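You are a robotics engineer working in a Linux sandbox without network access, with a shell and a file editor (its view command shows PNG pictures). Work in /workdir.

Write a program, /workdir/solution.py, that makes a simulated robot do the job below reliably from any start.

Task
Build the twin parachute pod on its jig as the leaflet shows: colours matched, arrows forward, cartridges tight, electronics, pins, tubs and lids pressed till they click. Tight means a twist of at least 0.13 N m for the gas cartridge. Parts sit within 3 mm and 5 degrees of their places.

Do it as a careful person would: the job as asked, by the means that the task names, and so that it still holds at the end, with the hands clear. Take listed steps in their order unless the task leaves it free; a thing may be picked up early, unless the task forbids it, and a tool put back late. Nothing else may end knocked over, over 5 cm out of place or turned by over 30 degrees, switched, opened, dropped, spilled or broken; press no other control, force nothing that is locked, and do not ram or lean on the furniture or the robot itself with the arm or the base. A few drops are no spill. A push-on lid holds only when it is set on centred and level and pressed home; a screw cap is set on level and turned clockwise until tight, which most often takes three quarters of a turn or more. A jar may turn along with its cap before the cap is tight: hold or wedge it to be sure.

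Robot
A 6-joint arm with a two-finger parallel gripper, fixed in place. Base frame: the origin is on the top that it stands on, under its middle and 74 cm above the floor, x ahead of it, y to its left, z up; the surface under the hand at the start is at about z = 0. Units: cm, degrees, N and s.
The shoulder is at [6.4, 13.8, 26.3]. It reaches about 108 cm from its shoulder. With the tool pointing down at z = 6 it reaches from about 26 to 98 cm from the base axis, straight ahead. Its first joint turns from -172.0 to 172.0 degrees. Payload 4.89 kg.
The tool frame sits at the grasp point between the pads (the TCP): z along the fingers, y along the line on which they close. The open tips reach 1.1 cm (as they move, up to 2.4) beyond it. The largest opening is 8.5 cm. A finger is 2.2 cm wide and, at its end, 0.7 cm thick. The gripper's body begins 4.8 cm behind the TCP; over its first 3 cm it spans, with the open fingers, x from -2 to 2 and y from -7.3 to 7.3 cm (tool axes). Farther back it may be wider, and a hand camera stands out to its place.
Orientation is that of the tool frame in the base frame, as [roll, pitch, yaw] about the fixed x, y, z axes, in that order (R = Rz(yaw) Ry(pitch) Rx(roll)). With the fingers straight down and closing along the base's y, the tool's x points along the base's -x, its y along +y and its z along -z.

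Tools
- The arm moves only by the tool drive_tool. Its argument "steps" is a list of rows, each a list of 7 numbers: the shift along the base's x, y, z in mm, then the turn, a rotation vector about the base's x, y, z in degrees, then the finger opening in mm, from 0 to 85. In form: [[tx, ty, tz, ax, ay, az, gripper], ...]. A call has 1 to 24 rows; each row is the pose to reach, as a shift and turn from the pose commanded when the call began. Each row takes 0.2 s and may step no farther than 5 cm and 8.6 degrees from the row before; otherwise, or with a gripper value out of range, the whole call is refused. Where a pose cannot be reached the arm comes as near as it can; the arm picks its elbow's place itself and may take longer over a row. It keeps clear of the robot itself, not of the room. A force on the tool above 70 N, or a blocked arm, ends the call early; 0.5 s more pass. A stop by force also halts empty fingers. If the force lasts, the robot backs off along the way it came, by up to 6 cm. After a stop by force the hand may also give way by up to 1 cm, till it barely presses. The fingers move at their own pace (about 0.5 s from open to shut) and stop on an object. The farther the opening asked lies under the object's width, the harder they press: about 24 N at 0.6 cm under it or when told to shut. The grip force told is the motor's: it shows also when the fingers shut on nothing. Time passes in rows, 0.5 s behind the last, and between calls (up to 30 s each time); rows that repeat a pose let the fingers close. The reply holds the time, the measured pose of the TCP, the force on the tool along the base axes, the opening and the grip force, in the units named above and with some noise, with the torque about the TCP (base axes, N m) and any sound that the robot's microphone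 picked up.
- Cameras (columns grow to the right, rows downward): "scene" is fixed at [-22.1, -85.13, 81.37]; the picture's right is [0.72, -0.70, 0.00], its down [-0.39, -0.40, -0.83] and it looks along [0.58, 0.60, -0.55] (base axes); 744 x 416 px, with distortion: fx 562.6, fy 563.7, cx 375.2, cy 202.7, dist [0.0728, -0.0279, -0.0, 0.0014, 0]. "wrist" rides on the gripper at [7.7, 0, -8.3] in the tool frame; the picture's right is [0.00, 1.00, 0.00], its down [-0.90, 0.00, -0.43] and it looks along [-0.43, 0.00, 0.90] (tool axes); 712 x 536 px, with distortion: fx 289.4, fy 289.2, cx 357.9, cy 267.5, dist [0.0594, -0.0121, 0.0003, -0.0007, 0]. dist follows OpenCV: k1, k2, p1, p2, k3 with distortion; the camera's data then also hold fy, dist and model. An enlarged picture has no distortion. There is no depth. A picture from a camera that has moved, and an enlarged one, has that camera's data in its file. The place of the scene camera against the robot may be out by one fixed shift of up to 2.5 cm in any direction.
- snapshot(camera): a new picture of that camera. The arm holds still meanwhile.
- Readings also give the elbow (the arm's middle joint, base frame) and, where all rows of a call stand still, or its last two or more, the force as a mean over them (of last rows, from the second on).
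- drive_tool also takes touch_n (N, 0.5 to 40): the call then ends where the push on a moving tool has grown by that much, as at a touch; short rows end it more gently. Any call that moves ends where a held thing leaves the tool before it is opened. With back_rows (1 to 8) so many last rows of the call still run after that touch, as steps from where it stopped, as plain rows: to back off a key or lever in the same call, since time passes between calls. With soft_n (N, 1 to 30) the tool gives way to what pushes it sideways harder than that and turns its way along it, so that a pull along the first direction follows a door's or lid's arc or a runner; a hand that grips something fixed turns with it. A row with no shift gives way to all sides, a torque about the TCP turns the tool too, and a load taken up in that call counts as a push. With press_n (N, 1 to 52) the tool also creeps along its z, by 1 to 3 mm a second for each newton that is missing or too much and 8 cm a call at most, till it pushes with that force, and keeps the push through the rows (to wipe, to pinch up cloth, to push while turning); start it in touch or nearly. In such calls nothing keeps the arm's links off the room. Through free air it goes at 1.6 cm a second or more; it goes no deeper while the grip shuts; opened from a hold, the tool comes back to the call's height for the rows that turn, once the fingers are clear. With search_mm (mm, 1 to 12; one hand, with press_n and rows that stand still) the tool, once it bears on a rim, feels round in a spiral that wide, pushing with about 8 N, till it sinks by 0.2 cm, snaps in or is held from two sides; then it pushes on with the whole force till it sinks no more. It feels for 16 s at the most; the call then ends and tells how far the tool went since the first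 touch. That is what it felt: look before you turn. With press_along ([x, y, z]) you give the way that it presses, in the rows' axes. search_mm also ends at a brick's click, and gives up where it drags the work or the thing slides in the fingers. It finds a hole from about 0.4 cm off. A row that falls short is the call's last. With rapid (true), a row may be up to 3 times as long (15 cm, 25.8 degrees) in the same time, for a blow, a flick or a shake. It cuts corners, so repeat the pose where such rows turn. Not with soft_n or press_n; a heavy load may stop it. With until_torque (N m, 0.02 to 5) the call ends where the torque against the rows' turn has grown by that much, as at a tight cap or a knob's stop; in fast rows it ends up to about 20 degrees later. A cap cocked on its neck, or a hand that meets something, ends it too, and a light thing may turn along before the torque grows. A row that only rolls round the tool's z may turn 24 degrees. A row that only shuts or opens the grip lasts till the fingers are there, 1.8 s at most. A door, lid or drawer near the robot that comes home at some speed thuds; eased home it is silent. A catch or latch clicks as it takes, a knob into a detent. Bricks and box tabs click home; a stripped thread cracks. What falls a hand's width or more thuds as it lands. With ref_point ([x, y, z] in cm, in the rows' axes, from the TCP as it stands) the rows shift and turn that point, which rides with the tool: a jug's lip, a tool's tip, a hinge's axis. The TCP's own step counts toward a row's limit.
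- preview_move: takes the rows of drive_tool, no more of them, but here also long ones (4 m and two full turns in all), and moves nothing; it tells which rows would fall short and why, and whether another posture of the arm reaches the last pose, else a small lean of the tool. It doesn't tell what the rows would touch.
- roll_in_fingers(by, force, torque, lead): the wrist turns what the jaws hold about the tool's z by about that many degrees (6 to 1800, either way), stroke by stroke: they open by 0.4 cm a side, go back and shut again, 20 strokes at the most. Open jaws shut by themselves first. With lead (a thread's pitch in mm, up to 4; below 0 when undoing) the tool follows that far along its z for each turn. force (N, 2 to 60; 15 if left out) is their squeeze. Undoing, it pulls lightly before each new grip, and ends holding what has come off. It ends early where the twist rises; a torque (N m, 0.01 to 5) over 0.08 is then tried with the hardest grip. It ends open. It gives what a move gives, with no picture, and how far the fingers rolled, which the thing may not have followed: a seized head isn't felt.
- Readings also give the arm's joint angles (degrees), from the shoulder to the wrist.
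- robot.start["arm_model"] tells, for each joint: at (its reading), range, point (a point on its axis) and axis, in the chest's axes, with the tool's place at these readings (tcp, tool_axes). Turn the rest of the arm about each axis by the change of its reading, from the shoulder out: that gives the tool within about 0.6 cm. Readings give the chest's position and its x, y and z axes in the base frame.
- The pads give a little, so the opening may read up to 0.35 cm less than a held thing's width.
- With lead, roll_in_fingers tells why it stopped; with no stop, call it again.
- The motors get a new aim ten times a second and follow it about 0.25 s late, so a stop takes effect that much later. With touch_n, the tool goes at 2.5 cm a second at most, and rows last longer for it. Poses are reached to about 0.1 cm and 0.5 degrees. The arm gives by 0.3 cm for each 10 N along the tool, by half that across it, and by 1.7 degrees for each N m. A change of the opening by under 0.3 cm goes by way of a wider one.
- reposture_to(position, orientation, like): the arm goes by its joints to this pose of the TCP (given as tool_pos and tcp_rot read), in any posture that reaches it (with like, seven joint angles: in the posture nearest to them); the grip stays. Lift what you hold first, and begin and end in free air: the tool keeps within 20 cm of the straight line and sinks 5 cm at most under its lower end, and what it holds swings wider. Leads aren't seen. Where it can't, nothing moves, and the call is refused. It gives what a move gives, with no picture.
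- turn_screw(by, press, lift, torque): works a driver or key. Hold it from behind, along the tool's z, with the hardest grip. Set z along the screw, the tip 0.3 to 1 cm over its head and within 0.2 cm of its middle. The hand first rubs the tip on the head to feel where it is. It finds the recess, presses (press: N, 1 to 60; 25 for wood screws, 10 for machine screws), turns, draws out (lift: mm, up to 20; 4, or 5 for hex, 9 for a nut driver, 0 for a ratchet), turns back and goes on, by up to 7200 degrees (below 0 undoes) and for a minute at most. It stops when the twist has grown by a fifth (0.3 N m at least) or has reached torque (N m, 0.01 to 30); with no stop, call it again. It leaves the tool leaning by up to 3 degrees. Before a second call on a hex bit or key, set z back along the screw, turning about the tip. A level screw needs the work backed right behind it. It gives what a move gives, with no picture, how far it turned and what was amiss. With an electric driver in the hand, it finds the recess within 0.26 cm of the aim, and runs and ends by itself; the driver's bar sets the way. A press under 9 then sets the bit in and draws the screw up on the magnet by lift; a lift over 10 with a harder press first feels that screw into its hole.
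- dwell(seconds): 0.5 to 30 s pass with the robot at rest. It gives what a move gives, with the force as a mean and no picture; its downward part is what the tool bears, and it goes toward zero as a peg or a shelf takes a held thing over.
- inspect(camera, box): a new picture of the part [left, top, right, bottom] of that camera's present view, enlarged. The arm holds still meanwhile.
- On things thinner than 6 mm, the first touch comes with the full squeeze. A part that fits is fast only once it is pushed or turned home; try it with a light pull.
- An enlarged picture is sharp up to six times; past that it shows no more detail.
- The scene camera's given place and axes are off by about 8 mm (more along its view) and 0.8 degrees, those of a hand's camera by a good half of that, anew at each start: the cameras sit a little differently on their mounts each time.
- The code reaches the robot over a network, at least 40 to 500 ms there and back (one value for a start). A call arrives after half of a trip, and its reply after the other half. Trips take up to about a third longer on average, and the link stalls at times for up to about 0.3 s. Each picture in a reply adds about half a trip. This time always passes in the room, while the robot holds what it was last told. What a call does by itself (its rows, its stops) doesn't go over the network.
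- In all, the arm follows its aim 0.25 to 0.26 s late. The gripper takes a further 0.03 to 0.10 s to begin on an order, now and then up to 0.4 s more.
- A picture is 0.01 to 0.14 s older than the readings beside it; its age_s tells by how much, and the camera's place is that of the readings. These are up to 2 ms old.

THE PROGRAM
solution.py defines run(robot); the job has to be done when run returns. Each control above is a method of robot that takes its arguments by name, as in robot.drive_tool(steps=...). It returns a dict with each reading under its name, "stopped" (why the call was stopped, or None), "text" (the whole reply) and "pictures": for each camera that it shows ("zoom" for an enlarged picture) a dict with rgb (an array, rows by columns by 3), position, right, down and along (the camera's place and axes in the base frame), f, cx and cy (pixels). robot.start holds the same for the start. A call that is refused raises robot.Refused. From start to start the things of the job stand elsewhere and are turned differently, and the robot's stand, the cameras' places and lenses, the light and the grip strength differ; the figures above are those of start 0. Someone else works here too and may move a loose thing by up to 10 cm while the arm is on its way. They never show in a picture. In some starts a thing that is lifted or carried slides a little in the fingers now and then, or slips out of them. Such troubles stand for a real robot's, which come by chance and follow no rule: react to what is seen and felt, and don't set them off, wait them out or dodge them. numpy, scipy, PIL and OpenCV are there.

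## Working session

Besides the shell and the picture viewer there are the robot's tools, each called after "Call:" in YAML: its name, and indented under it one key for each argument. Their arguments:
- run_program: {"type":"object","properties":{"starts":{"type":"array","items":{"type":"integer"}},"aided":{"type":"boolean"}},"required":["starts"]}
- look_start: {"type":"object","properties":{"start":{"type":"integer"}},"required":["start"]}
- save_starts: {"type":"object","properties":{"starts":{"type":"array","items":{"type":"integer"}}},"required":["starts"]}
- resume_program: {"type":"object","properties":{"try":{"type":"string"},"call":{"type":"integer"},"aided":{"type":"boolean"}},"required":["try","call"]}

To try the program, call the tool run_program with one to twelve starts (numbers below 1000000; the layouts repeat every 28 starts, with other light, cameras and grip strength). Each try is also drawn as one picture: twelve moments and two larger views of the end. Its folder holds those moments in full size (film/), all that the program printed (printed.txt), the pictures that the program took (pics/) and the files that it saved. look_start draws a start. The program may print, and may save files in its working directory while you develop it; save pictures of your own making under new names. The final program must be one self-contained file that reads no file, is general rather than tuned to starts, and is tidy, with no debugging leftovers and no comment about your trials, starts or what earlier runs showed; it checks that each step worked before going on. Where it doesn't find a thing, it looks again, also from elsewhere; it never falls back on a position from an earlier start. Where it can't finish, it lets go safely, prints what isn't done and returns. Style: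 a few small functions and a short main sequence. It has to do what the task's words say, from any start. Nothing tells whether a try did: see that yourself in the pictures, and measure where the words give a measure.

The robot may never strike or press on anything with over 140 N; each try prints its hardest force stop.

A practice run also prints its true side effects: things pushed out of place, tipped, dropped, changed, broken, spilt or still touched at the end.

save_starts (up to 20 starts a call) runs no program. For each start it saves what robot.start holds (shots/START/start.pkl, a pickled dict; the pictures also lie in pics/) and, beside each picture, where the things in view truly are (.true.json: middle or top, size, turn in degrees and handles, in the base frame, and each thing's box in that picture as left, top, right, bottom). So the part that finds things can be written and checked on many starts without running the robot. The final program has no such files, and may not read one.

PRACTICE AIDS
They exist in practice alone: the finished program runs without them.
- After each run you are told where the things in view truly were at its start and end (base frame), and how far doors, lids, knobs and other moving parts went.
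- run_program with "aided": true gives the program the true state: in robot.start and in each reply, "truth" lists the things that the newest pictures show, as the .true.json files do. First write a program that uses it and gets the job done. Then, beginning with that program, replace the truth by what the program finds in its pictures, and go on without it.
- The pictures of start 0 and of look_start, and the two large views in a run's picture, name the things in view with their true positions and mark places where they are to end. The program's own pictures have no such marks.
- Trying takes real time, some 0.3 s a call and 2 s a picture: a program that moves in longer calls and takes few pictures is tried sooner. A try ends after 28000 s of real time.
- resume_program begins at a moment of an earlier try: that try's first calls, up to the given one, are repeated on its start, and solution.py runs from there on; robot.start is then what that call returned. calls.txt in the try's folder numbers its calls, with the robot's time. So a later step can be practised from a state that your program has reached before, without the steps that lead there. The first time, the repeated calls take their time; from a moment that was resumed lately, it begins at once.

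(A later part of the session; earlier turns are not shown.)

```bash
cd /workdir && cat src/c_vision.py src/d_finding.py
```

```text
# ---------------------------------------------------------------- seeing

MOUNT = shift(7.7, 0, -8.3) @ spin(y=-25.5) @ spin(z=90)


def fingertip(opening):
    """How far the fingertips reach beyond the TCP."""
    return np.sqrt(32.66 - (opening / 2 - .59) ** 2) - 3.31


def hand_outline(opening):
    """Convex pieces in the tool frame that cover the gripper in a picture."""
    gap, tip = opening / 2, fingertip(opening)
    pad = [(1.15, gap - .05, gap + 1.4, tip + .05), (1.15, gap - .05, gap + 1.5, tip - 3.8)]
    link = [(1.5, gap - .05, gap + 2.4, tip - 3.6), (2.1, gap - .3, gap + 3.6, tip - 5), (2.4, .3, 7.4, -6.5)]
    palm = [(1.6, 0, 2.6, -4.7), (2.4, 0, 4, -6.5)]
    return [np.array([[s * x, side * y, z] for x, *ys, z in piece for y in ys for s in (-1, 1)])
            for piece in (pad, link, palm) for side in (-1, 1)]


def chroma(rgb):
    red, green, blue = np.log(rgb + 8).transpose(2, 0, 1)
    return red - green, (red + green) / 2 - blue, np.maximum(np.maximum(red, green), blue)


def table_tint(picture):
    """The table's colour, which all others are measured against: the warmest of the large pale areas."""
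    redness, warmth, light = chroma(cv2.GaussianBlur(picture['rgb'][:300].astype(np.float32), (0, 0), 2))
    pale = (light > np.percentile(light, 30)) & (np.hypot(redness, warmth) < .45)
    table = pale & (abs(warmth - np.percentile(warmth[pale], 90)) < .05)
    return np.median(redness[table]), np.median(warmth[table])


def classify(rgb, tint):
    """For each colour, how much each pixel belongs to it."""
    redness, warmth, light = chroma(rgb)
    redness, warmth = redness - tint[0], warmth - tint[1]
    hue, strength = heading((redness, warmth)), np.hypot(redness, warmth)
    bare = (strength < .04) & (light > 4.2)
    light = light - (np.percentile(light[bare], 75) if bare.mean() > .02 else 5)
    maps = {name: ramp(abs(wrap(hue - middle)), spread + 5, spread) * ramp(strength, weak, weak + .2)
            for name, middle, spread, weak in [('red', 20, 15, .25), ('orange', 55, 11, .25), ('yellow', 82, 10, .15),
                                               ('green', 183, 20, .15), ('blue', 243, 15, .5)]}
    grey = 1 - np.max(list(maps.values()), 0)
    white = grey * ramp(warmth, -.035, -.07) * ramp(light, -.9, -.6)
    steel = ramp(warmth, -.14, -.2)
    table = ramp(strength, .08, .05) * ramp(light, -1.3, -1)
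    dark = np.maximum(grey * (1 - table) * ramp(light, -.35, -.65), ramp(light, -1, -1.3))
    return dict(maps, white=white, steel=white * steel, pale=white * (1 - steel), dark=dark, table=table)


class View:
    """A picture of the hand camera, with the tool's pose at that moment."""

    def __init__(self, picture, tool, opening, mount, tint):
        self.tool, self.camera = tool, tool @ mount
        self.focal = np.array([picture['f'], picture.get('fy', picture['f'])])
        self.centre = np.array([picture['cx'], picture['cy']])
        rgb = picture['rgb'].astype(np.float32)
        self.open = np.ones(rgb.shape[:2], np.float32)
        if 'dist' in picture:
            lens = np.r_[np.c_[np.diag(self.focal), self.centre], [UP]]
            rgb, self.open = (cv2.undistort(image, lens, np.array(picture['dist'], float)) for image in (rgb, self.open))
        self.rgb = cv2.GaussianBlur(rgb, (0, 0), .9)
        for piece in hand_outline(opening):
            cv2.fillConvexPoly(self.open, cv2.convexHull(self.pixels(apply(tool, piece)).astype(np.int32)), 0)
        self.maps = {name: image * self.open for name, image in classify(self.rgb, tint).items()}

    def pixels(self, points, camera=None):
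        seen = apply(inv(self.camera if camera is None else camera), points)
        return self.centre + self.focal * seen[..., :2] / np.maximum(seen[..., 2:], .5)


def sample(image, pixels):
    return cv2.remap(image, pixels.astype(np.float32), None, cv2.INTER_LINEAR)


def level_grid(centre, reach, cell):
    steps = cell * np.arange(-round(reach / cell), round(reach / cell) + 1)
    return np.stack(np.broadcast_arrays(steps, steps[:, None], 0), -1) + centre


def contours(kind, place, view):
    """The colour and the contour points of each piece as the view sees it, the nearest piece last."""
    eye = apply(inv(place), view.camera[:3, 3])
    for colour, points in sorted(kind.pieces, key=lambda piece: -abs(piece[1][:, 2].mean() - eye[2])):
        if len(points) != 7:
            pixels = view.pixels(apply(place, points)).astype(np.float32)
            points = points[cv2.convexHull(pixels, clockwise=True, returnPoints=False)[:, 0]]
        yield colour, points


def stencils(kind, place, view, cell, half):
    """Where the view would show each colour of the thing, and a rim around it, in the level plane through it."""
    eye, middle = view.camera[:3, 3], apply(place, kind.middle)
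    names = list({colour for colour, _ in kind.pieces if colour})
    labels = np.zeros((2 * half + 1,) * 2, np.uint8)
    for colour, points in contours(kind, place, view):
        rays = apply(place, points) - eye
        flat = (eye + rays * (middle[2] - eye[2]) / rays[:, 2:] - middle)[:, :2] / cell + half
        if colour:
            cv2.fillPoly(labels, [np.int32(flat * 16)], names.index(colour) + 1, shift=4)
    rim = (cv2.dilate(labels, cv2.getStructuringElement(cv2.MORPH_ELLIPSE, (9, 9))) > 0) & (labels == 0)
    return {name: np.float32(labels == k + 1) for k, name in enumerate(names) if (labels == k + 1).any()}, np.float32(rim)


def match(kind, views, places, reach):
    """Slides each of these poses, which share their middle, over the pictures: (score, pose) of each, best first."""
    cell, half = kind.size / 22, 36
    grid = level_grid(apply(places[0], kind.middle), half * cell + reach, cell)
    totals = [0] * len(places)
    for view in views:
        pixels = view.pixels(grid)
        maps = {name: sample(image, pixels) for name, image in view.maps.items()}
        around = 1 - np.minimum(1, sum(maps[name] for name in kind.colours) + .3 * (1 - sample(view.open, pixels)))
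        for k, place in enumerate(places):
            inside, rim = stencils(kind, place, view, cell, half)
            agree = sum(cv2.matchTemplate(maps[name], mask, cv2.TM_CCORR) / mask.sum() ** .4 for name, mask in inside.items())
            agree /= sum(mask.sum() ** .6 for mask in inside.values())
            totals[k] += agree * cv2.matchTemplate(around, rim, cv2.TM_CCORR) / (rim.sum() + 1) / len(views)
    found = []
    for total, place in zip(totals, places):
        _, score, _, at = cv2.minMaxLoc(total)
        found.append((score, shift(*(np.array(at) - len(total) // 2) * cell) @ place))
    return sorted(found, key=lambda entry: -entry[0])


def spots(kind, views, centre, reach, count):
    """Where the views agree on a patch of this kind's colour and size."""
    cell = min(1, kind.radius / 3)
    grid = level_grid([*centre[:2], centre[2] + .6 * kind.height], reach + 2 * kind.radius, cell)
    votes, seen = 0, .3
    for view in views:
        pixels = view.pixels(grid)
        weight = np.float32((view.camera[2, 3] / norm(grid - view.camera[:3, 3], axis=2)) ** 4)
        votes += weight * sample(view.maps[kind.colours[0]], pixels)
        seen += weight * sample(view.open, pixels)
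    near, far = (cv2.GaussianBlur(votes / seen, (0, 0), scale * kind.radius / cell) for scale in (.5, 1.1))
    response = near - far
    peaks = (response == cv2.dilate(response, np.ones((7, 7)))) & (response > .02)
    peaks &= abs(grid[..., :2] - centre[:2]).max(2) <= reach
    return grid[peaks][np.argsort(-response[peaks])[:count], :2]


def edge_points(kind, place, view, reach):
    """Points on the thing's visible contours, with the normal there and the picture's edge along it."""
    covered = cv2.dilate(np.pad(np.uint8(view.open[1:-1, 1:-1] < 1), 1, constant_values=1), np.ones((9, 9)))
    offsets = np.arange(-reach - 3, reach + 3.1, .5)
    rows = [np.zeros((0, 8))]
    for colour, corners in list(contours(kind, place, view))[::-1]:
        ring = np.r_[corners, corners[:1]]
        outline = view.pixels(apply(place, ring))
        sides = np.diff(outline, axis=0)
        ends = np.r_[0, np.cumsum(norm(sides, axis=1) + 1e-9)]
        along = np.arange(1e-3, ends[-1], max(2, np.sqrt(ends[-1]) / 4))
        points = np.array([np.interp(along, ends, ring[:, axis]) for axis in range(3)]).T
        normals = (sides[:, ::-1] * [-1, 1] / np.diff(ends)[:, None])[np.searchsorted(ends, along) - 1]
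        pixels = view.pixels(apply(place, points))
        column, row = np.clip(pixels, 0, np.array(covered.shape[::-1]) - 1).astype(int).T
        points, normals, pixels = (a[covered[row, column] == 0] for a in (points, normals, pixels))
        cv2.fillPoly(covered, [np.int32(outline)], 1)
        cv2.polylines(covered, [np.int32(outline)], True, 1, 3)
        if len(points):
            lines = pixels[:, None] + offsets[:, None] * normals[:, None]
            offset, strength = strongest_edge(view, colour, lines)
            rows.append(np.c_[points, normals, lines[:, 0] + offset[:, None] * normals, strength])
    return np.vstack(rows)


def strongest_edge(view, colour, lines):
    """Along each line of half-pixel steps: where, in pixels, the colour ends, and how sharply."""
    values = sample(view.rgb, lines)
    slope = norm(values[:, 7:-3] - values[:, 3:-7], axis=2)
    merit = slope[:, 1:-1] * (slope[:, 1:-1] >= slope[:, :-2]) * (slope[:, 1:-1] > slope[:, 2:])
    if colour:
        inside = sample(view.maps[colour], lines)
        merit *= .2 + np.clip(inside[:, :-12] - inside[:, 12:], -.2, 1)
    line, best = np.arange(len(lines)), merit.argmax(1)
    before, top, after = (slope[line, best + k] for k in range(3))
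    return (best + 6 + np.clip((before - after) / (before - 2 * top + after - 1e-6) / 2, -1, 1)) / 2, merit[line, best]


def fit(kind, place, views, doubt, reach=.5, calibrate=False):
    """Draws a pose onto the edges in the views. doubt: how far it may be off along and about the base axes.

    Gives the share of the contours that lie on edges, the pose and, if asked for, the error of the camera's mount."""
    middle = apply(place, kind.middle)
    doubt = np.r_[doubt, [.3, .3, .3, .5, .5, .5] * calibrate]

    def poses(x):
        x = x * doubt
        return pose(middle + x[:3], x[3:6]) @ pose(-middle) @ place, pose(x[6:9], x[9:]) if calibrate else np.eye(4)

    def misses(x):
        moved, error = poses(x)
        return np.concatenate([((view.pixels(apply(moved, e[:, :3]), camera @ error) - e[:, 5:7]) * e[:, 3:5]).sum(1)
                               for view, camera, e in zip(views, cameras, edges)])

    x, cameras = np.zeros(len(doubt)), [view.camera for view in views]
    scale = np.mean([view.focal[0] / norm(view.camera[:3, 3] - middle) for view in views])
    for span in np.geomspace(max(reach * scale, 3), 2.5, 5):
        found = [edge_points(kind, poses(x)[0], view, span) for view in views]
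        edges = [e[e[:, 7] > 1.5] for e in found]
        noise = max(.5, span / 4)
        for _ in range(5):
            miss = misses(x)
            slopes = np.array([misses(x + step) - miss for step in 1e-3 * np.eye(len(x))]) * 1e3
            weighted = slopes / (noise ** 2 + miss ** 2) / 10
            x = x - np.linalg.solve(weighted @ slopes.T + np.eye(len(x)), weighted @ miss + x)
        for view, camera in zip(views, cameras):
            view.camera = camera @ poses(x)[1]
    support = (abs(misses(x)) < max(1, .04 * scale)).sum() / (sum(map(len, found)) + 1)
    return (support, *poses(x))


# ---------------------------------------------------------------- finding things

def resting(kind, attitude, at):
    """The pose in which a thing, turned like this, rests with its middle over that point."""
    points = apply(attitude, kind.points - kind.middle)
    return pose(at - UP * points[:, 2].min()) @ attitude @ pose(-kind.middle)


def attitudes(kind):
    """The ways a thing can rest, the upright one first, each with the turns about the vertical that differ."""
    yield np.eye(4), np.arange(0, kind.repeat or 1, 15)
    if kind is PIN:
        yield from ((spin(y=roll), range(0, 360, 15)) for roll in (90, 76))
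    elif kind.sides == 4:
        yield from ((spin(x=roll), range(0, 360, 15)) for roll in (90, -90, 180))
    elif kind.height > 2:
        yield spin(y=90), range(0, 360, 15)


def refine(thing, views, reach, tilt=.1):
    """Fits a thing's pose to the views and gives the share of its contours that agree."""
    spread = max(reach, .5)
    support, thing.place, _ = fit(thing.kind, thing.place, views, [spread] * 3 + [tilt, tilt, 10], reach)
    return support


def recognise(kind, views, at, reach):
    """The likeliest pose of a thing of this kind near a point."""
    outline = kind.points[::7] * 1.2 + at
    views = sorted(views, key=lambda view: norm(view.camera[:3, 3] - at)
                   * (2 - sample(view.open, view.pixels(outline)[None]).mean()) ** 4)[:3]
    best = Thing(kind, pose(at))
    for attitude, turns in attitudes(kind):
        score, place = match(kind, views, [resting(kind, spin(z=turn) @ attitude, at) for turn in turns], reach)[0]
        if score > .25:
            thing = Thing(kind, place)
            support = refine(thing, views, 2, 6) if kind is PLATE else refine(thing, views, .5, .1 + lean(place) / 30)
            thing.score = score * (.3 + .7 * support) * (.8 if lean(place) > 1 else 1)
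            best = max(best, thing, key=lambda found: found.score)
        if score < .12 or best.score > .6:
            break
    return best


def detect(kinds, views, centre, reach, count):
    """The things of these kinds that the views show around a point, the surest first."""
    found = [recognise(kind, views, np.r_[spot, centre[2]], .7 * kind.radius + 1.5)
             for kind in dict.fromkeys(kinds) for spot in spots(kind, views, centre, reach, count)]
    return sorted((thing for thing in found if thing.score > .18), key=lambda thing: -thing.score)
```

```bash
cd /workdir && cat src/e_reach.py src/f_arm.py src/g_bench.py
```

```text
# ---------------------------------------------------------------- reach and clearance

SHOULDER = np.array([6., 0., 26.3])
DOWN = spin(y=180)
STRETCH = 80.8


def posture(tool):
    """For a pose of the tool: how far the arm is stretched, the wrist's roll, and spheres that cover the arm."""
    out = apply(tool, -24.2 * UP) - SHOULDER
    turn = np.arctan2(out[1], out[0]) - np.arcsin(min(1, 13.4 / norm(out[:2])))
    left = np.array([-np.sin(turn), np.cos(turn), 0])
    link = np.cross(tool[:3, 2], left)
    link /= norm(link)
    span = out - 10 * link - 13.4 * left
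    stretch = norm(span)
    along = (stretch ** 2 + 42.5 ** 2 - 39.2 ** 2) / (2 * stretch)
    elbow = (span * along + np.cross(span, left) * np.sqrt(max(0, 42.5 ** 2 - along ** 2))) / stretch
    middles = np.r_[np.linspace(elbow / 2, elbow, 3) + 13.8 * left, np.linspace(elbow, span, 7), [span + 13.4 * left]]
    spheres = np.c_[middles + SHOULDER, [6, 6, 7.5, 7, 6, 6, 6, 6, 6, 6, 6]]
    return stretch * np.sign(span @ np.cross(left, UP)), heading((-link @ tool[:3, 0], link @ tool[:3, 1])), spheres


def hand_spheres(opening, load=None):
    """Spheres in the tool frame that cover the hand and what it holds."""
    gap, tip = opening / 2, fingertip(opening)
    finger = [(.55, gap + .45, tip - .55, .55), (.4, gap + .7, tip - 1.5, .75), (.4, gap + .7, tip - 2.8, .75),
              (0, gap + 1.4, tip - 5.2, 1.9), (0, 5.3, -7.5, 1.9), (0, 2, -7, 2.2)]
    spheres = sorted({(a * x, b * y, z, radius) for x, y, z, radius in finger for a in (-1, 1) for b in (-1, 1)})
    spheres += [(0, 0, -13, 4.3), (0, 0, -18, 4.3), (0, 0, -24.2, 5.5), (8.3, 0, -9.6, 2.6), (5, 0, -12, 2), (-4, 0, -10, 2)]
    if load:
        ticks = [np.linspace(along.min(), along.max(), 2 + int(np.ptp(along) / 3)) for along in load.kind.points.T]
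        spheres += [(*apply(load.place, point), 0) for point in product(*ticks)]
    return np.array(spheres)


def clearances(tools, hand, things):
    """For each pose of the tool, the least distance of hand and arm from each of the things."""
    spheres = np.array([np.r_[np.c_[apply(tool, hand[:, :3]), hand[:, 3]], posture(tool)[2]] for tool in tools])
    gaps = np.full((len(things), *spheres.shape[:2]), 4.)
    for gap, thing in zip(gaps, things):
        near = norm(spheres[..., :3] - thing.middle, axis=2) < thing.kind.size + spheres[..., 3] + 4
        heights = apply(inv(thing.place), spheres[near][:, :3]) @ FACES.T
        gap[near] = (heights[:, None] - thing.kind.bounds).max(2).min(1) - spheres[near][:, 3]
    return np.c_[gaps.min(2).T, (spheres[..., 2] - spheres[..., 3]).min(1)]


def strain(tools, opening, things):
    """How awkward this series of poses is; infinite where the arm cannot take one of them."""
    stretch, roll = np.array([posture(tool)[:2] for tool in tools]).T
    slant = 180 - lean(tools[0])
    if stretch.max() > STRETCH or stretch.min() < 12.5 or abs(roll).max() > 165 or slant > 62:
        return np.inf
    gaps = clearances(tools, hand_spheres(opening), things).min(0)
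    crowding = (2 * ramp(gaps, 1.5, 0) ** 2 + 60 * np.maximum(0, -gaps)).sum()
    return crowding + (slant / 25) ** 2 + (abs(roll).max() / 160) ** 4 + ramp(stretch.max(), STRETCH - 2, STRETCH)


def polar(tool):
    """A pose as radius, bearing and height from the shoulder, and the hand's lean and twist against that bearing."""
    out = tool[:3, 3] - SHOULDER
    local = spin(z=-heading(out)) @ tool
    slant = swing(-UP, local[:3, 2])
    twist, roll = heading(-(pose(turn=-slant) @ local)[:3, 0]), posture(tool)[1]
    return np.array([norm(out[:2]), heading(out), out[2], *slant[:2], wrap(twist + roll) - roll])


def unpolar(radius, bearing, height, slant_x, slant_y, twist):
    """The pose with these polar values, moved along the radius as far as the arm's reach demands."""
    while True:
        tool = pose(SHOULDER, UP * bearing) @ pose((radius, 0, height), (slant_x, slant_y, 0)) @ spin(z=twist) @ DOWN
        stretch = posture(tool)[0]
        if stretch <= STRETCH + .3 or radius < 30:
            return tool
        radius -= stretch - STRETCH


def sweep(start, end):
    """Poses from one set of polar values to another, one row apart."""
    change = end - start
    length = norm([change[0], np.radians(change[1]) * max(start[0], end[0]), change[2]])
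    turn = norm(change[3:5]) + abs(change[1] + change[5]) + abs(change[1]) * max(norm(start[3:5]), norm(end[3:5])) / 57
    return [unpolar(*values) for values in np.linspace(start, end, int(max(length / 3.8, turn / 7.2)) + 2)]


def route(start, goal, hand, things, floor):
    """The lowest clear way up, across and down, with the tool no lower than floor while it crosses."""
    first, last = polar(start), polar(goal)
    best, least = None, np.inf
    for rise, detour in sorted(product(range(0, 37, 3), (0, -12, 12, -24, 24)), key=lambda way: way[0] + abs(way[1]) / 3):
        cost = rise + abs(detour) / 3
        if cost >= least:
            break
        level = max(floor, min(start[2, 3], goal[2, 3])) + rise - SHOULDER[2]
        up, over = (np.r_[end[:2], max(end[2], level), end[3:]] for end in (first, last))
        middle = (up + over) / 2 + [detour, 0, 0, 0, 0, 0]
        across = sweep(up, middle) + sweep(middle, over)[1:]
        cost += 40 * max(0, 2 - clearances(across, hand, things).min())
        cost += 40 * max(0, 12.5 - min(posture(tool)[0] for tool in across))
        if cost < least:
            best, least = sweep(first, up)[1:] + across + sweep(over, last), cost
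    return best


# ---------------------------------------------------------------- the arm

class Setback(Exception):
    """Something went wrong that a new attempt may mend."""


class Arm:
    """The robot's controls, in poses."""

    def __init__(self, robot):
        self.robot, self.opening = robot, 8.5
        self.mount, self.tint = MOUNT, None
        self.load = None        # the held thing, with its place in the tool frame
        self.clicked = False
        self.note(robot.start)

    def note(self, reply):
        """Takes in a reply and gives why the call was stopped."""
        turn = Rotation.from_euler('xyz', reply['tcp_rot'], degrees=True).as_rotvec(degrees=True)
        self.tool, self.width = pose(reply['tool_pos'], turn), reply['gripper_width']
        for sound in re.findall('snap|click|pop', str(reply.get('heard'))):
            self.clicked = sound != 'pop'
        stopped = reply['stopped'] or ''
        if self.load and self.opening == 0 and ('left the tool' in stopped or self.width < .5):
            raise Setback(f'the {self.load.kind.name} left the fingers')
        return stopped

    def drive(self, poses, **options):
        for first in range(0, len(poses), 24):
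            moves = [between(self.tool, goal) for goal in poses[first:first + 24]]
            turns = max(norm(turn) for _, turn in moves) > .5
            rows = [[*(10 * step), *(turn * turns), 10 * self.opening] for step, turn in moves]
            stopped = self.note(self.robot.drive_tool(steps=np.array(rows).tolist(), **options))
            if stopped:
                return stopped
            if not options and norm(between(self.tool, poses[:first + 24][-1])[0]) > 1.2:
                return 'the pose is out of reach'
        return ''

    def follow(self, poses):
        """Moves through free air."""
        stopped = self.drive(poses + poses[-1:] * 2)
        if stopped:
            raise Setback(f'a move ended early: {stopped}')

    def line(self, goal, pace):
        step, turn = between(self.tool, goal)
        shares = np.linspace(0, 1, int(max(norm(step) / pace, norm(turn) / 6)) + 2)[1:]
        here = self.tool[:3, 3]
        return [pose(here + share * step, share * turn) @ pose(-here) @ self.tool for share in shares]

    def move(self, goal):
        self.follow(self.line(goal, 1.5))

    def settle(self, goal):
        for _ in range(3):
            self.move(goal)
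            if apart(self.tool, goal) < .07:
                break

    def feel(self, goal, force=4, pace=.3):
        """Moves gently toward a pose and tells whether it touched something on the way."""
        return bool(self.drive(self.line(goal, pace) + [goal], touch_n=force))

    def press(self, force, **options):
        """Pushes down with this force and eases off again."""
        for push, how in ((force, options or {'soft_n': 1}), (1, {})):
            self.drive([self.tool] * 6, press_n=push, press_along=[0, 0, -1], **how)

    def grip(self, opening):
        self.opening = min(8.5, opening)
        self.drive([self.tool] * 3)

    def look(self, thing=None, margin=0.):
        """A view of the hand camera: all of it, or enlarged around a thing."""
        if thing:
            seen = apply(inv(self.tool @ self.mount), thing.points)
            pixels = 289.3 * seen[:, :2] / np.maximum(seen[:, 2:], 2) + [358, 267.5]
            spread = np.ptp(pixels, axis=0) * .55 + 289.3 * margin / seen[:, 2].mean()
            half = np.clip(max(spread * [.75, 1]), 45, 265) * np.array([4 / 3, 1])
            middle = np.clip((pixels.min(0) + pixels.max(0)) / 2, half, [711, 535] - half)
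            reply = self.robot.inspect(camera='wrist', box=np.r_[middle - half, middle + half].astype(int).tolist())
        else:
            reply = self.robot.snapshot(camera='wrist')
        picture = reply['pictures']['zoom' if thing else 'wrist']
        self.tint = self.tint or table_tint(picture)
        return View(picture, self.tool, self.width, self.mount, self.tint)


# ---------------------------------------------------------------- the bench

class Bench:
    """What is known of the work place."""

    def __init__(self):
        self.jig = self.plate = self.leaflet = None
        self.fixed = [Thing(STAND, np.eye(4))]
        self.built, self.loose = [], []

    def things(self, without=None):
        return [thing for thing in self.fixed + self.built + self.loose + [self.leaflet] if thing not in (None, without)]

    def wanted(self):
        return [kind for kind, _ in STEPS[len(self.built):]]

    def is_loose(self, thing, others):
        """Whether a find is a part of its own, and not another look of a known thing or a picture on the leaflet."""
        if self.leaflet and (abs(apply(inv(self.leaflet.place), thing.middle)[:2]) < [21, 9]).all():
            return False
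        taken = [(other.middle, other.kind.radius) for other in others + self.built[1:] if other.kind is not PLATE]
        if thing.kind.colours[0] in BAYS:
            taken += [(apply(other.place, (*at, 0)), 3) for other in others + self.built if other.kind is PLATE
                      for at in BAYS.values()]
        return all(norm((thing.middle - at)[:2]) > .9 * max(radius, thing.kind.radius * (thing.kind is not PLATE))
                   for at, radius in taken)

    def free_spot(self, thing):
        """A bare place on the table, in easy reach, to set a thing down on."""
        grid = apply(self.jig.place, level_grid((0, 0, 0), 32, 2)).reshape(-1, 3)
        room = np.min([((apply(inv(other.place), grid) @ FACES[:-2:3].T)[:, None] - other.kind.bounds[:, :-2:3]).max(2).min(1)
                       if lean(other.place) < 20 else norm(grid - other.middle, axis=1) - other.kind.size
                       for other in self.things(thing)], 0)
        merit = (5 * np.minimum(room - thing.kind.size, 7) - abs(norm((grid - SHOULDER)[:, :2], axis=1) - 58) / 2
                 - norm(grid - self.jig.middle, axis=1) / 2 - norm(grid - thing.middle, axis=1) / 10)
        return grid[merit.argmax()]


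def travel(arm, bench, goal):
    """Takes the hand, and what it holds, to a pose by a way that clears everything known."""
    hand = hand_spheres(arm.width if arm.load else max(arm.opening, arm.width), arm.load)
    hang = max(tool[2, 3] - apply(tool, hand[:, :3])[:, 2].min() for tool in (arm.tool, goal))
    arm.follow(route(arm.tool, goal, hand, bench.things(), hang + (5.5 if arm.load else 8)))


def look_down_on(arm, bench, target, height):
    out = np.r_[target[:2], 0] - SHOULDER
    radius = np.clip(norm(out[:2]), 42, 68)
    pitch = 5 + np.degrees(np.arctan2(radius - norm(out[:2]), height))
    poses = [pose(SHOULDER, UP * (heading(out) + aside)) @ pose((radius + farther, 0, height - SHOULDER[2]), (0, pitch, 0))
             @ DOWN @ pose(-MOUNT[:3, 3]) for aside, farther in product((0, 12, -12), (0, 8, -8, 16))]
    costs = [strain([tool], 8.5, bench.things()) + k / 2 for k, tool in enumerate(poses)]
    travel(arm, bench, poses[np.argmin(costs)])
    return arm.look()


def find_jig(arm, bench):
    """Looks for the jig from above, first where the scene camera points, and places the bench's furniture by it."""
    scene = arm.robot.start['pictures']['scene']
    eye, along = np.array(scene['position']), np.array(scene['along'])
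    bearing = heading(eye - along * eye[2] / along[2] - SHOULDER)
    start = polar(arm.tool)
    arm.drive(sweep(start, start + [0, np.clip(bearing - start[1], -4, 4), 37 - arm.tool[2, 3], 0, 0, 0]))
    for aside, radius in ((0, 54), (20, 64), (-20, 44), (55, 54), (-55, 54)):
        arm.tint = None
        view = look_down_on(arm, bench, apply(pose(SHOULDER, UP * max(bearing + aside, -85)), (radius, 0, 0)), 62)
        foot = view.camera[:3, 3] * [1, 1, 0]
        score, place = match(JIG, [view], [pose(foot, UP * turn) for turn in range(0, 360, 5)], 40)[0]
        support, place, _ = fit(JIG, place, [view], [1, 1, .01, .01, .01, 5], 1.2)
        if score > .5 and support > .4:
            bench.jig = Thing(JIG, place)
            bench.fixed += [bench.jig] + [Thing(kind, place) for kind in FURNITURE]
            return
    raise Setback('the jig was not found')


def study(arm, bench, thing):
    """Looks at the jig, or the plate on it, from all sides. This gives its exact place and how the camera sits on the hand."""
    views, bearing = [], heading(thing.middle - SHOULDER) - 12
    for turn, slant, side, distance in ((-130, 10, 9, 18), (-100, -18, -9, 26), (-10, 5, -8, 15),
                                        (10, -5, 8, 30), (100, 18, 9, 24), (130, -10, -9, 17)):
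        tool = pose(thing.middle, UP * (bearing + turn)) @ spin(y=slant) @ shift(0, side, distance) @ DOWN
        if strain([tool], 8.5, bench.things()) < 10:
            travel(arm, bench, tool)
            views.append(arm.look(thing, 1.5))
    for reach in (1, .25):
        support, thing.place, error = fit(thing.kind, thing.place, views, [1, 1, .003, .01, .01, 2], reach, calibrate=True)
        arm.mount = arm.mount @ error
    return support


def survey(arm, bench):
    """Looks over the whole bench for the leaflet and the parts that are still wanted."""
    jig = bench.jig.place
    views = [look_down_on(arm, bench, apply(jig, (x, y, 0)) + RANDOM.uniform(-4, 4, 3), 54)
             for x, y in ((-28, 16), (-28, -16), (2, -16), (32, -16), (32, 16), (2, 16))]
    place = match(LEAFLET, views, [jig @ pose((0, 30, 0), UP * turn) for turn in range(-24, 25, 4)], 25)[0][1]
    bench.leaflet = Thing(LEAFLET, fit(LEAFLET, place, views, [3, 3, .01, .01, .01, 5], 2.5)[1])
    bench.loose, wanted = [], bench.wanted()
    for thing in detect(wanted, views, jig[:3, 3], 60, 8):
        if thing.kind in wanted and bench.is_loose(thing, bench.loose):
            bench.loose.append(thing)
            wanted.remove(thing.kind)


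def look_around(arm, bench, thing):
    """Seeks a part near the place where it no longer is, and forgets it if it is not there either."""
    bench.loose.remove(thing)
    views = [look_down_on(arm, bench, thing.middle + RANDOM.uniform(-6, 6, 3), height) for height in (34, 42)]
    found = [other for other in detect([thing.kind], views, thing.middle * [1, 1, 0], 20, 4)
             if other.score > .25 and bench.is_loose(other, bench.loose)]
    bench.loose[:0] = found[:1]


def find(arm, bench, kind):
    for _ in range(3):
        for thing in bench.loose:
            if thing.kind is kind:
                return thing
        survey(arm, bench)
    raise Setback(f'no {kind.name} was found')
```

```bash
cd /workdir && cat src/h_grasp.py src/i_task.py; cat dev/debug.py; cat lg
```

```text
# ---------------------------------------------------------------- choosing a grip

@dataclass
class Grasp:
    frame: np.ndarray       # the tool in the part's frame
    width: float
    tilt: float
    goal: np.ndarray = None
    final: bool = True      # whether the goal is the part's seat

    @property
    def opening(self):
        return min(8.5, self.width + 1.2)


def grasps(thing):
    """The ways to grip a thing where it is, with the fingers closing along a level line."""
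    kind, upright = thing.kind, lean(thing.place) < 35
    for side, tilt in product(np.arange(kind.sides) * 360 / kind.sides, range(-150, 151, 10)):
        across = (CLIPS if kind is PLATE else np.eye(4)) @ spin(z=side)
        if abs((thing.place @ across)[2, 1]) > .35 or upright and abs(tilt) > 50:
            continue
        width = CLIPS_WIDTH if kind is PLATE else np.ptp(kind.points @ across[:3, 1])
        height = kind.tips + (pad_depth(spin(y=tilt)) if upright else .9)
        tool = thing.place @ across @ shift(z=height) @ spin(y=tilt) @ DOWN @ shift(z=.9 - fingertip(width))
        lowest = apply(thing.place, UP * height)[2] - pad_depth(tool)
        lift = 0 if upright else max(0, thing.points[:, 2].min() + .2 - lowest)
        yield Grasp(inv(thing.place) @ shift(z=lift) @ tool, width, tilt)


def pad_depth(tool):
    """How far the fingers' lowest corner lies under the middle of the pads' grip."""
    return .9 * abs(tool[2, 2]) + 1.1 * abs(tool[2, 0])


def stand_off(thing, grasp, gap):
    """The grasp's pose, drawn back till the fingertips are so far from the thing."""
    depth = fingertip(grasp.width) - apply(inv(grasp.frame), thing.kind.points)[:, 2].min()
    return thing.place @ grasp.frame @ shift(z=-min(depth, 5) - gap)


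def seat_goals(kind, grasp, seat):
    if abs(grasp.tilt) <= kind.slant:
        for turn in np.arange(kind.sides if kind.repeat < 360 else 1) * 360 / kind.sides:
            yield 0, seat @ spin(z=turn)


def table_goals(thing, grasp, spot):
    """Poses on the table from which a new grip gets farther: upright, or on its side if it is upside down."""
    side = spin(z=90 - heading(grasp.frame[:3, 1]))
    for roll, turn in product((0, 90, -90) if lean(thing.place) > 135 else (0,), range(0, 360, 30)):
        yield 8 + abs(roll) / 10, resting(thing.kind, spin(z=turn) @ spin(y=roll) @ side, spot)


def choose_grasp(bench, thing, seat, whim):
    """The easiest grip that takes the thing to its seat, else to a free spot. whim adds chance to the choice."""
    others, spot = bench.things(thing), bench.free_spot(thing)
    picks = []
    for grasp in grasps(thing):
        tool = thing.place @ grasp.frame
        way = [tool, shift(z=2) @ tool, stand_off(thing, grasp, 1), stand_off(thing, grasp, 6)]
        picks.append((strain(way, grasp.opening, others) + grasp.width / 4 + whim * RANDOM.random(), grasp))
    best, least = None, 60
    for cost, grasp in sorted(picks, key=lambda pick: pick[0]):
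        goals = list(table_goals(thing, grasp, spot)) + ([] if seat is None else list(seat_goals(thing.kind, grasp, seat)))
        for extra, goal in goals[::-1]:
            if cost + extra < least:
                tool = goal @ grasp.frame
                way = [shift(z=rise) @ tool for rise in (thing.kind.slack if extra == 0 else .2, thing.kind.entry + 4)]
                total = cost + extra + strain(way, grasp.opening, others)
                if total < least:
                    best, least = Grasp(grasp.frame, grasp.width, grasp.tilt, goal, extra == 0), total
    if not best:
        raise Setback(f'there is no room to grip the {thing.kind.name}')
    return best


# ---------------------------------------------------------------- handling a part

def align(thing, former):
    """Of the poses in which the thing looks the same, takes the one nearest to its former pose."""
    twist, step = heading((inv(thing.place) @ former)[:3, 1]) - 90, thing.kind.repeat
    thing.place = thing.place @ spin(z=round(twist / step) * step if step else twist)


def approach(arm, bench, thing, seat, whim):
    """Brings the open hand over a part and measures it from near by. Gives the grip, or None if the part is gone."""
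    for _ in range(4):
        grasp = choose_grasp(bench, thing, seat, whim)
        arm.opening = 8.5
        travel(arm, bench, stand_off(thing, grasp, 9 if thing.kind is PLATE else 6))
        views, former = [arm.look(thing, 3)], thing.place
        found = recognise(thing.kind, views, np.r_[thing.middle[:2], max(0, thing.points[:, 2].min())], 3)
        if found.score < .3:
            return None
        thing.place = found.place
        align(thing, former)
        step, turn = between(former, thing.place)
        if norm(step) > 1.5 or norm(turn) > 32 or strain([thing.place @ grasp.frame], grasp.opening, bench.things(thing)) > 60:
            continue
        arm.opening = grasp.opening
        arm.settle(stand_off(thing, grasp, 1.5))
        views.append(arm.look(thing, 1))
        if refine(Thing(thing.kind, thing.place), views[1:], .4) > .35:
            refine(thing, views, .3, 3 if thing.kind is PLATE or lean(thing.place) > 35 else .1)
            align(thing, former)
            return grasp
    raise Setback(f'the {thing.kind.name} could not be measured')


def pick(arm, bench, thing, grasp):
    arm.settle(stand_off(thing, grasp, .5))
    tool = thing.place @ grasp.frame
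    if arm.feel(tool, pace=.4) and norm(between(arm.tool, tool)[0]) > .4:
        raise Setback(f'the fingers met something on their way to the {thing.kind.name}')
    miss = apply(inv(arm.tool), tool[:3, 3])
    arm.grip(0)
    if abs(arm.width - grasp.width + .05) > .3:
        raise Setback(f'the fingers did not close on the {thing.kind.name}')
    arm.load = Thing(thing.kind, shift(miss[0], 0, miss[2]) @ inv(grasp.frame))
    bench.loose.remove(thing)


def check_load(arm):
    """Measures how the part sits in the fingers and tells how far it has slid."""
    load = arm.load
    view = arm.look(Thing(load.kind, arm.tool @ load.place), 1)
    view.camera = arm.mount
    support, place, _ = fit(load.kind, load.place, [view], [.5, .05, .5, .5, 8, 1], .6)
    if support < .4:
        raise Setback(f'the {load.kind.name} is not in the fingers as it was gripped')
    if np.radians(lean(inv(load.place) @ place)) * load.kind.size < .15:
        place = fit(load.kind, load.place, [view], [.5, .05, .5, .01, .01, 1], .6)[1]
    former, load.place = load.place, place
    align(load, former)
    return norm(between(former, place)[0])


def carry(arm, bench, goal, height):
    """Brings the held part so high over its goal, and gives the tool's pose that has it there."""
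    if apart(arm.tool @ arm.load.place, goal) > .5:
        arm.move(unpolar(*polar(shift(z=2) @ arm.tool)))
        check_load(arm)
        travel(arm, bench, shift(z=height + 2) @ goal @ inv(arm.load.place))
    check_load(arm)
    home = goal @ inv(arm.load.place)
    arm.settle(shift(z=height) @ home)
    return home


def insert(arm, home):
    """Lowers the held part into its seat, feeling for it where it catches."""
    kind = arm.load.kind
    arm.feel(shift(z=-.4) @ home, 3)
    for _ in range(3):
        if arm.clicked or arm.tool[2, 3] - home[2, 3] < kind.slack:
            return
        arm.press(16 if kind.clicks else 8, search_mm=4)
    if not arm.clicked and arm.tool[2, 3] - home[2, 3] > kind.slack:
        raise Setback(f'the {kind.name} did not go in')


def click_home(arm):
    """Presses till the part has clicked and stays so when it is let go. A new grip lets a canted part settle."""
    name, arm.load = arm.load.kind.name, None
    for force in (15, 20, 30, 40):
        if not arm.clicked:
            arm.grip(0)
            arm.press(force)
        arm.grip(arm.width + .9)
        if arm.clicked:
            return
    raise Setback(f'the {name} did not click')


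def screw(arm):
    """Turns the cartridge down its stud till it is tight."""
    arm.load = None
    for _ in range(5):
        stopped = arm.note(arm.robot.roll_in_fingers(by=720, torque=.2, lead=1.25))
        arm.opening = arm.width
        if 'torque asked' in stopped:
            return
    raise Setback('the gas cartridge did not come tight')


def tamp(arm, bench, thing):
    """Pushes a parachute down its tub with the shut fingers and feels that it lies on the piston."""
    top = pose(apply(thing.place, UP * thing.kind.height) + UP * fingertip(0), UP * heading(-arm.tool[:3, 0])) @ DOWN
    arm.opening = 0
    travel(arm, bench, shift(z=5) @ top)
    if not arm.feel(shift(z=-.5) @ top, 5) or abs(arm.tool[2, 3] - top[2, 3]) > .35:
        raise Setback(f'the {thing.kind.name} does not lie on its piston')
    arm.move(shift(z=5) @ top)


def let_go(arm):
    arm.load = None
    arm.grip(max(arm.opening, arm.width + .9) if arm.opening == 0 else arm.opening)
    arm.move(arm.tool @ shift(z=-6))


def verify(arm, bench, thing):
    """Checks that a part sits in its seat."""
    if thing.kind in PARACHUTES.values():
        return tamp(arm, bench, thing)
    arm.grip(8.5)
    doubt = [.3, .3, .5, 2, 2, 2] if thing.kind is PLATE else [.05, .05, .5, .1, .1, 20]
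    support, place, _ = fit(thing.kind, thing.place, [arm.look(thing, 1)], doubt, .5)
    step, turn = between(thing.place, place)
    if support < .35 or norm(step) > .35 or norm(turn[:2]) > 1.5 or thing.kind.repeat == 360 and abs(turn[2]) > 4:
        raise Setback(f'the {thing.kind.name} is not in its seat')


def set_down(arm, bench, goal):
    home = carry(arm, bench, goal, .8)
    arm.feel(shift(z=-.5) @ home, 2, .1)
    arm.press(2)
    bench.loose.insert(0, Thing(arm.load.kind, arm.tool @ arm.load.place))
    let_go(arm)


def handle(arm, bench, thing, seat, whim):
    """Takes a part to its seat or, without one or a grip that suits it, to a free spot. Tells whether it is seated."""
    grasp = approach(arm, bench, thing, seat, whim)
    if not grasp:
        look_around(arm, bench, thing)
        return False
    pick(arm, bench, thing, grasp)
    if not grasp.final:
        set_down(arm, bench, grasp.goal)
        return False
    insert(arm, carry(arm, bench, grasp.goal, thing.kind.entry + .4))
    seated = Thing(thing.kind, grasp.goal)
    bench.loose.insert(0, seated)
    if thing.kind is CARTRIDGE:
        screw(arm)
    elif thing.kind.clicks:
        click_home(arm)
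    let_go(arm)
    verify(arm, bench, seated)
    bench.loose.remove(seated)
    bench.built.append(seated)
    return True


def recover(arm, bench):
    """Frees the hand after a setback."""
    load = arm.load
    if load and arm.width > .5:
        arm.move(shift(z=load.kind.entry + 1) @ arm.tool)
        held = Thing(load.kind, arm.tool @ load.place)
        attitude = pose(-held.place[:3, 3]) @ held.place
        set_down(arm, bench, resting(load.kind, attitude, bench.free_spot(held)))
    elif load:
        bench.loose.insert(0, Thing(load.kind, pose(arm.tool[:3, 3] * [1, 1, 0])))
        let_go(arm)
        look_around(arm, bench, bench.loose[0])
    else:
        let_go(arm)


# ---------------------------------------------------------------- the job

def install(arm, bench, kind, at):
    """Carries out one step of the leaflet, trying anew after a setback."""
    setbacks, arm.clicked = 0, False
    for _ in range(12):
        try:
            thing = find(arm, bench, kind)
            seat = (bench.built[0].place if bench.built else bench.jig.place @ shift(z=2.3)) @ pose(at)
            in_the_way = [other for other in bench.loose if kind is PLATE and other is not thing
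                          and (abs(apply(inv(seat), other.points)[:, :2]) < [11.8, 7.3]).all(1).any()]
            if in_the_way:
                handle(arm, bench, in_the_way[0], None, setbacks)
            elif handle(arm, bench, thing, seat, setbacks):
                return
        except Setback as setback:
            print(f'Trying again: {setback}.')
            setbacks += 1
            recover(arm, bench)
    raise Setback(f'the {kind.name} could not be fitted')


def run(robot):
    arm, bench = Arm(robot), Bench()
    try:
        find_jig(arm, bench)
        study(arm, bench, bench.jig)
        for kind, at in STEPS:
            install(arm, bench, kind, at)
            if kind is PLATE:
                study(arm, bench, bench.built[0])
        print('The pod is built.')
    except (Setback, robot.Refused) as reason:
        print(f'Stopped: {reason}. Not fitted: {", ".join(kind.name for kind in bench.wanted())}.')
    arm.drive(arm.line(shift(z=10) @ arm.tool, 3))


# ================= development wrapper (not part of the final program)
import pickle, time, traceback, builtins
np.set_printoptions(precision=2, suppress=True, linewidth=220)
LOG = open('log.txt', 'w', buffering=1); DBG = dict(n=0, t=0, truth={}, views=[], fits=[], depth=0)
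def log(*a): builtins.print('%4d %5.0f' % (DBG['n'], DBG['t']), ' ' * DBG['depth'], *a, file=LOG)
def print(*a): builtins.print(*a); log('!!!!', *a)
def show(T): return '%s y%.1f t%s' % (T[:3, 3], heading(T[:3, 0]), swing(UP, T[:3, 2])[:2].round(1))
NAMES = {'carrier plate': 'plate', 'white piston': 'piston', 'green trigger unit': 'trigger unit', 'yellow backup battery': 'battery', 'red safety pin': 'safety pin', 'orange packed parachute': 'orange parachute', 'blue packed parachute': 'blue parachute'}
def err(t):
    T = DBG['truth'].get(t.kind.name, []); c = apply(t.place, UP * .75) if t.kind is PLATE else t.middle
    if not T: return ''
    o = min(T, key=lambda o: norm(c - o['centre']))
    return ' ERR %s yaw %s tilt %s' % ((c - o['centre']).round(2), o['yaw'], o['tilt'])
def fmt(x):
    if isinstance(x, Thing): return '<%s %.2f %s%s>' % (x.kind.name, x.score, show(x.place), err(x))
    if isinstance(x, Kind): return x.name
    if isinstance(x, Grasp): return '<grasp w%.1f tilt %d final %s>' % (x.width, x.tilt, x.final)
    if isinstance(x, np.ndarray): return show(x) if x.shape == (4, 4) else str(x)
    if isinstance(x, float): return '%.2f' % x
    if isinstance(x, View): return 'v%d' % x.id
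    if isinstance(x, (list, tuple)): return '[' + ' '.join(map(fmt, x)) + ']'
    return '' if isinstance(x, (Arm, Bench)) else str(x)
class Spy:
    def __init__(s, r): s.r = r; s.start = r.start; s.Refused = r.Refused
    def __getattr__(s, name):
        def call(**k):
            DBG['n'] += 1
            r = getattr(s.r, name)(**k); DBG['t'] = r.get('t', DBG['t'])
            seen = {}
            for o in (r.get('truth') or []) if r.get('pictures') else []:
                if 'centre' in o: seen.setdefault(NAMES.get(o['name'], o['name']), []).append(o)
            for n, T in seen.items():
                old = DBG['truth'].get(n, []); cnt = 2 if n in ('piston', 'safety pin', 'gas cartridge') else 1
                for o in T:
                    if len(old) >= cnt and min(norm(np.subtract(o['centre'], p['centre'])) for p in old) > .35 and not (DBG['arm'].load and DBG['arm'].load.kind.name == n): log('   MOVED', n, [p['centre'] for p in old], '->', o['centre'], o['tilt'])
                keep = sorted(old, key=lambda p: -min(norm(np.subtract(o['centre'], p['centre'])) for o in T))
                DBG['truth'][n] = (T + [p for p in keep if min(norm(np.subtract(o['centre'], p['centre'])) for o in T) > .35])[:cnt]
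            o = {a: b for a, b in k.items() if a not in ('steps', 'press_along')}
            if name not in ('inspect', 'snapshot') and (o or r['stopped'] or r.get('heard') or 'short' in r['text']):
                log('  >', name[:5], o, r.get('tool_pos'), 'F', r.get('wrist_force'), 'w', r.get('gripper_width'), ' ; '.join(l[:110] for l in r['text'].split('\n') if not l.startswith(('chest', 'elbow', 'joint', 't:', 'tool_pos', 'tcp_rot', 'wrist_f', 'torque', 'gripper_w', 'grasp_f', 'mean f', 'truth'))).replace("the force on the tool changed by as much as was asked; the commanded pose now lies on the", 'touch'))
            return r
        return call
def traced(name, enter=False):
    f = globals()[name]
    def g(*a, **k):
        if enter: log(name, *[fmt(x) for x in a if not isinstance(x, (Arm, Bench))])
        DBG['depth'] += 1; DBG.setdefault('stack', []).append(name); t = time.process_time()
        try: r = f(*a, **k)
        finally: DBG['depth'] -= 1; DBG['stack'].pop()
        if name == 'fit':
            DBG['fits'].append((list(DBG['stack']), a[0].name, a[1], [v.id for v in a[2]], r))
            if DBG['stack'][-1] in ('check_load', 'verify', 'study', 'find_jig', 'survey'): log('fit', a[0].name, fmt(a[2]), '%.2f' % r[0], 'moved', *between(a[1], r[1]), *(between(np.eye(4), r[2]) if k else ()))
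        elif name == 'detect':
            for x in r: log('   cand', fmt(x))
        elif name == 'check_load': log('load', fmt(Thing(a[0].load.kind, a[0].tool @ a[0].load.place)), 'w', a[0].width)
        elif name in ('survey', 'look_around'): log('loose', len(a[1].loose), 'of', len(a[1].wanted()), 'cpu %.0f' % (time.process_time() - t), fmt(a[1].leaflet))
        elif not enter and 'detect' not in DBG['stack'] and 'recognise' not in DBG['stack']: log(name, *[fmt(x) for x in a if isinstance(x, (list, Thing))], '->', fmt(r), 'cpu %.1f' % (time.process_time() - t))
        return r
    globals()[name] = g
for n in ('install', 'pick', 'insert', 'set_down', 'recover', 'look_around', 'verify', 'survey'): traced(n, True)
for n in ('fit', 'detect', 'recognise', 'refine', 'choose_grasp', 'check_load', 'study', 'find_jig'): traced(n)
_view = View.__init__
def view_init(s, picture, tool, opening, mount, tint):
    _view(s, picture, tool, opening, mount, tint); s.id = len(DBG['views'])
    DBG['views'].append((dict(picture, rgb=cv2.imencode('.png', picture['rgb'])[1]), tool, opening, mount, tint, dict(DBG['truth'])))
View.__init__ = view_init
_arm = Arm.__init__
def arm_init(s, r): DBG['arm'] = s; _arm(s, r)
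Arm.__init__ = arm_init
_run = run
def run(robot):
    try: _run(Spy(robot))
    except Exception: print(traceback.format_exc())
    log('END cpu', time.process_time())
    pickle.dump({k: DBG[k] for k in ('views', 'fits')}, open('debug.pkl', 'wb'))
#!/bin/sh
# lg run from to [pattern]
awk -v a=$2 -v b=$3 '$1>=a && $1<=b' runs/$1/log.txt | grep -E "${4:-.}" | sed 's/  */ /g; s/\[ /[/g; s/ \]/]/g; s/stopped in row/row/; s/the tool went since the first touch/went/; s/\([^0-9]\)0\.\([0-9]\)/\1.\2/g' | cut -c1-${W:-200}
```

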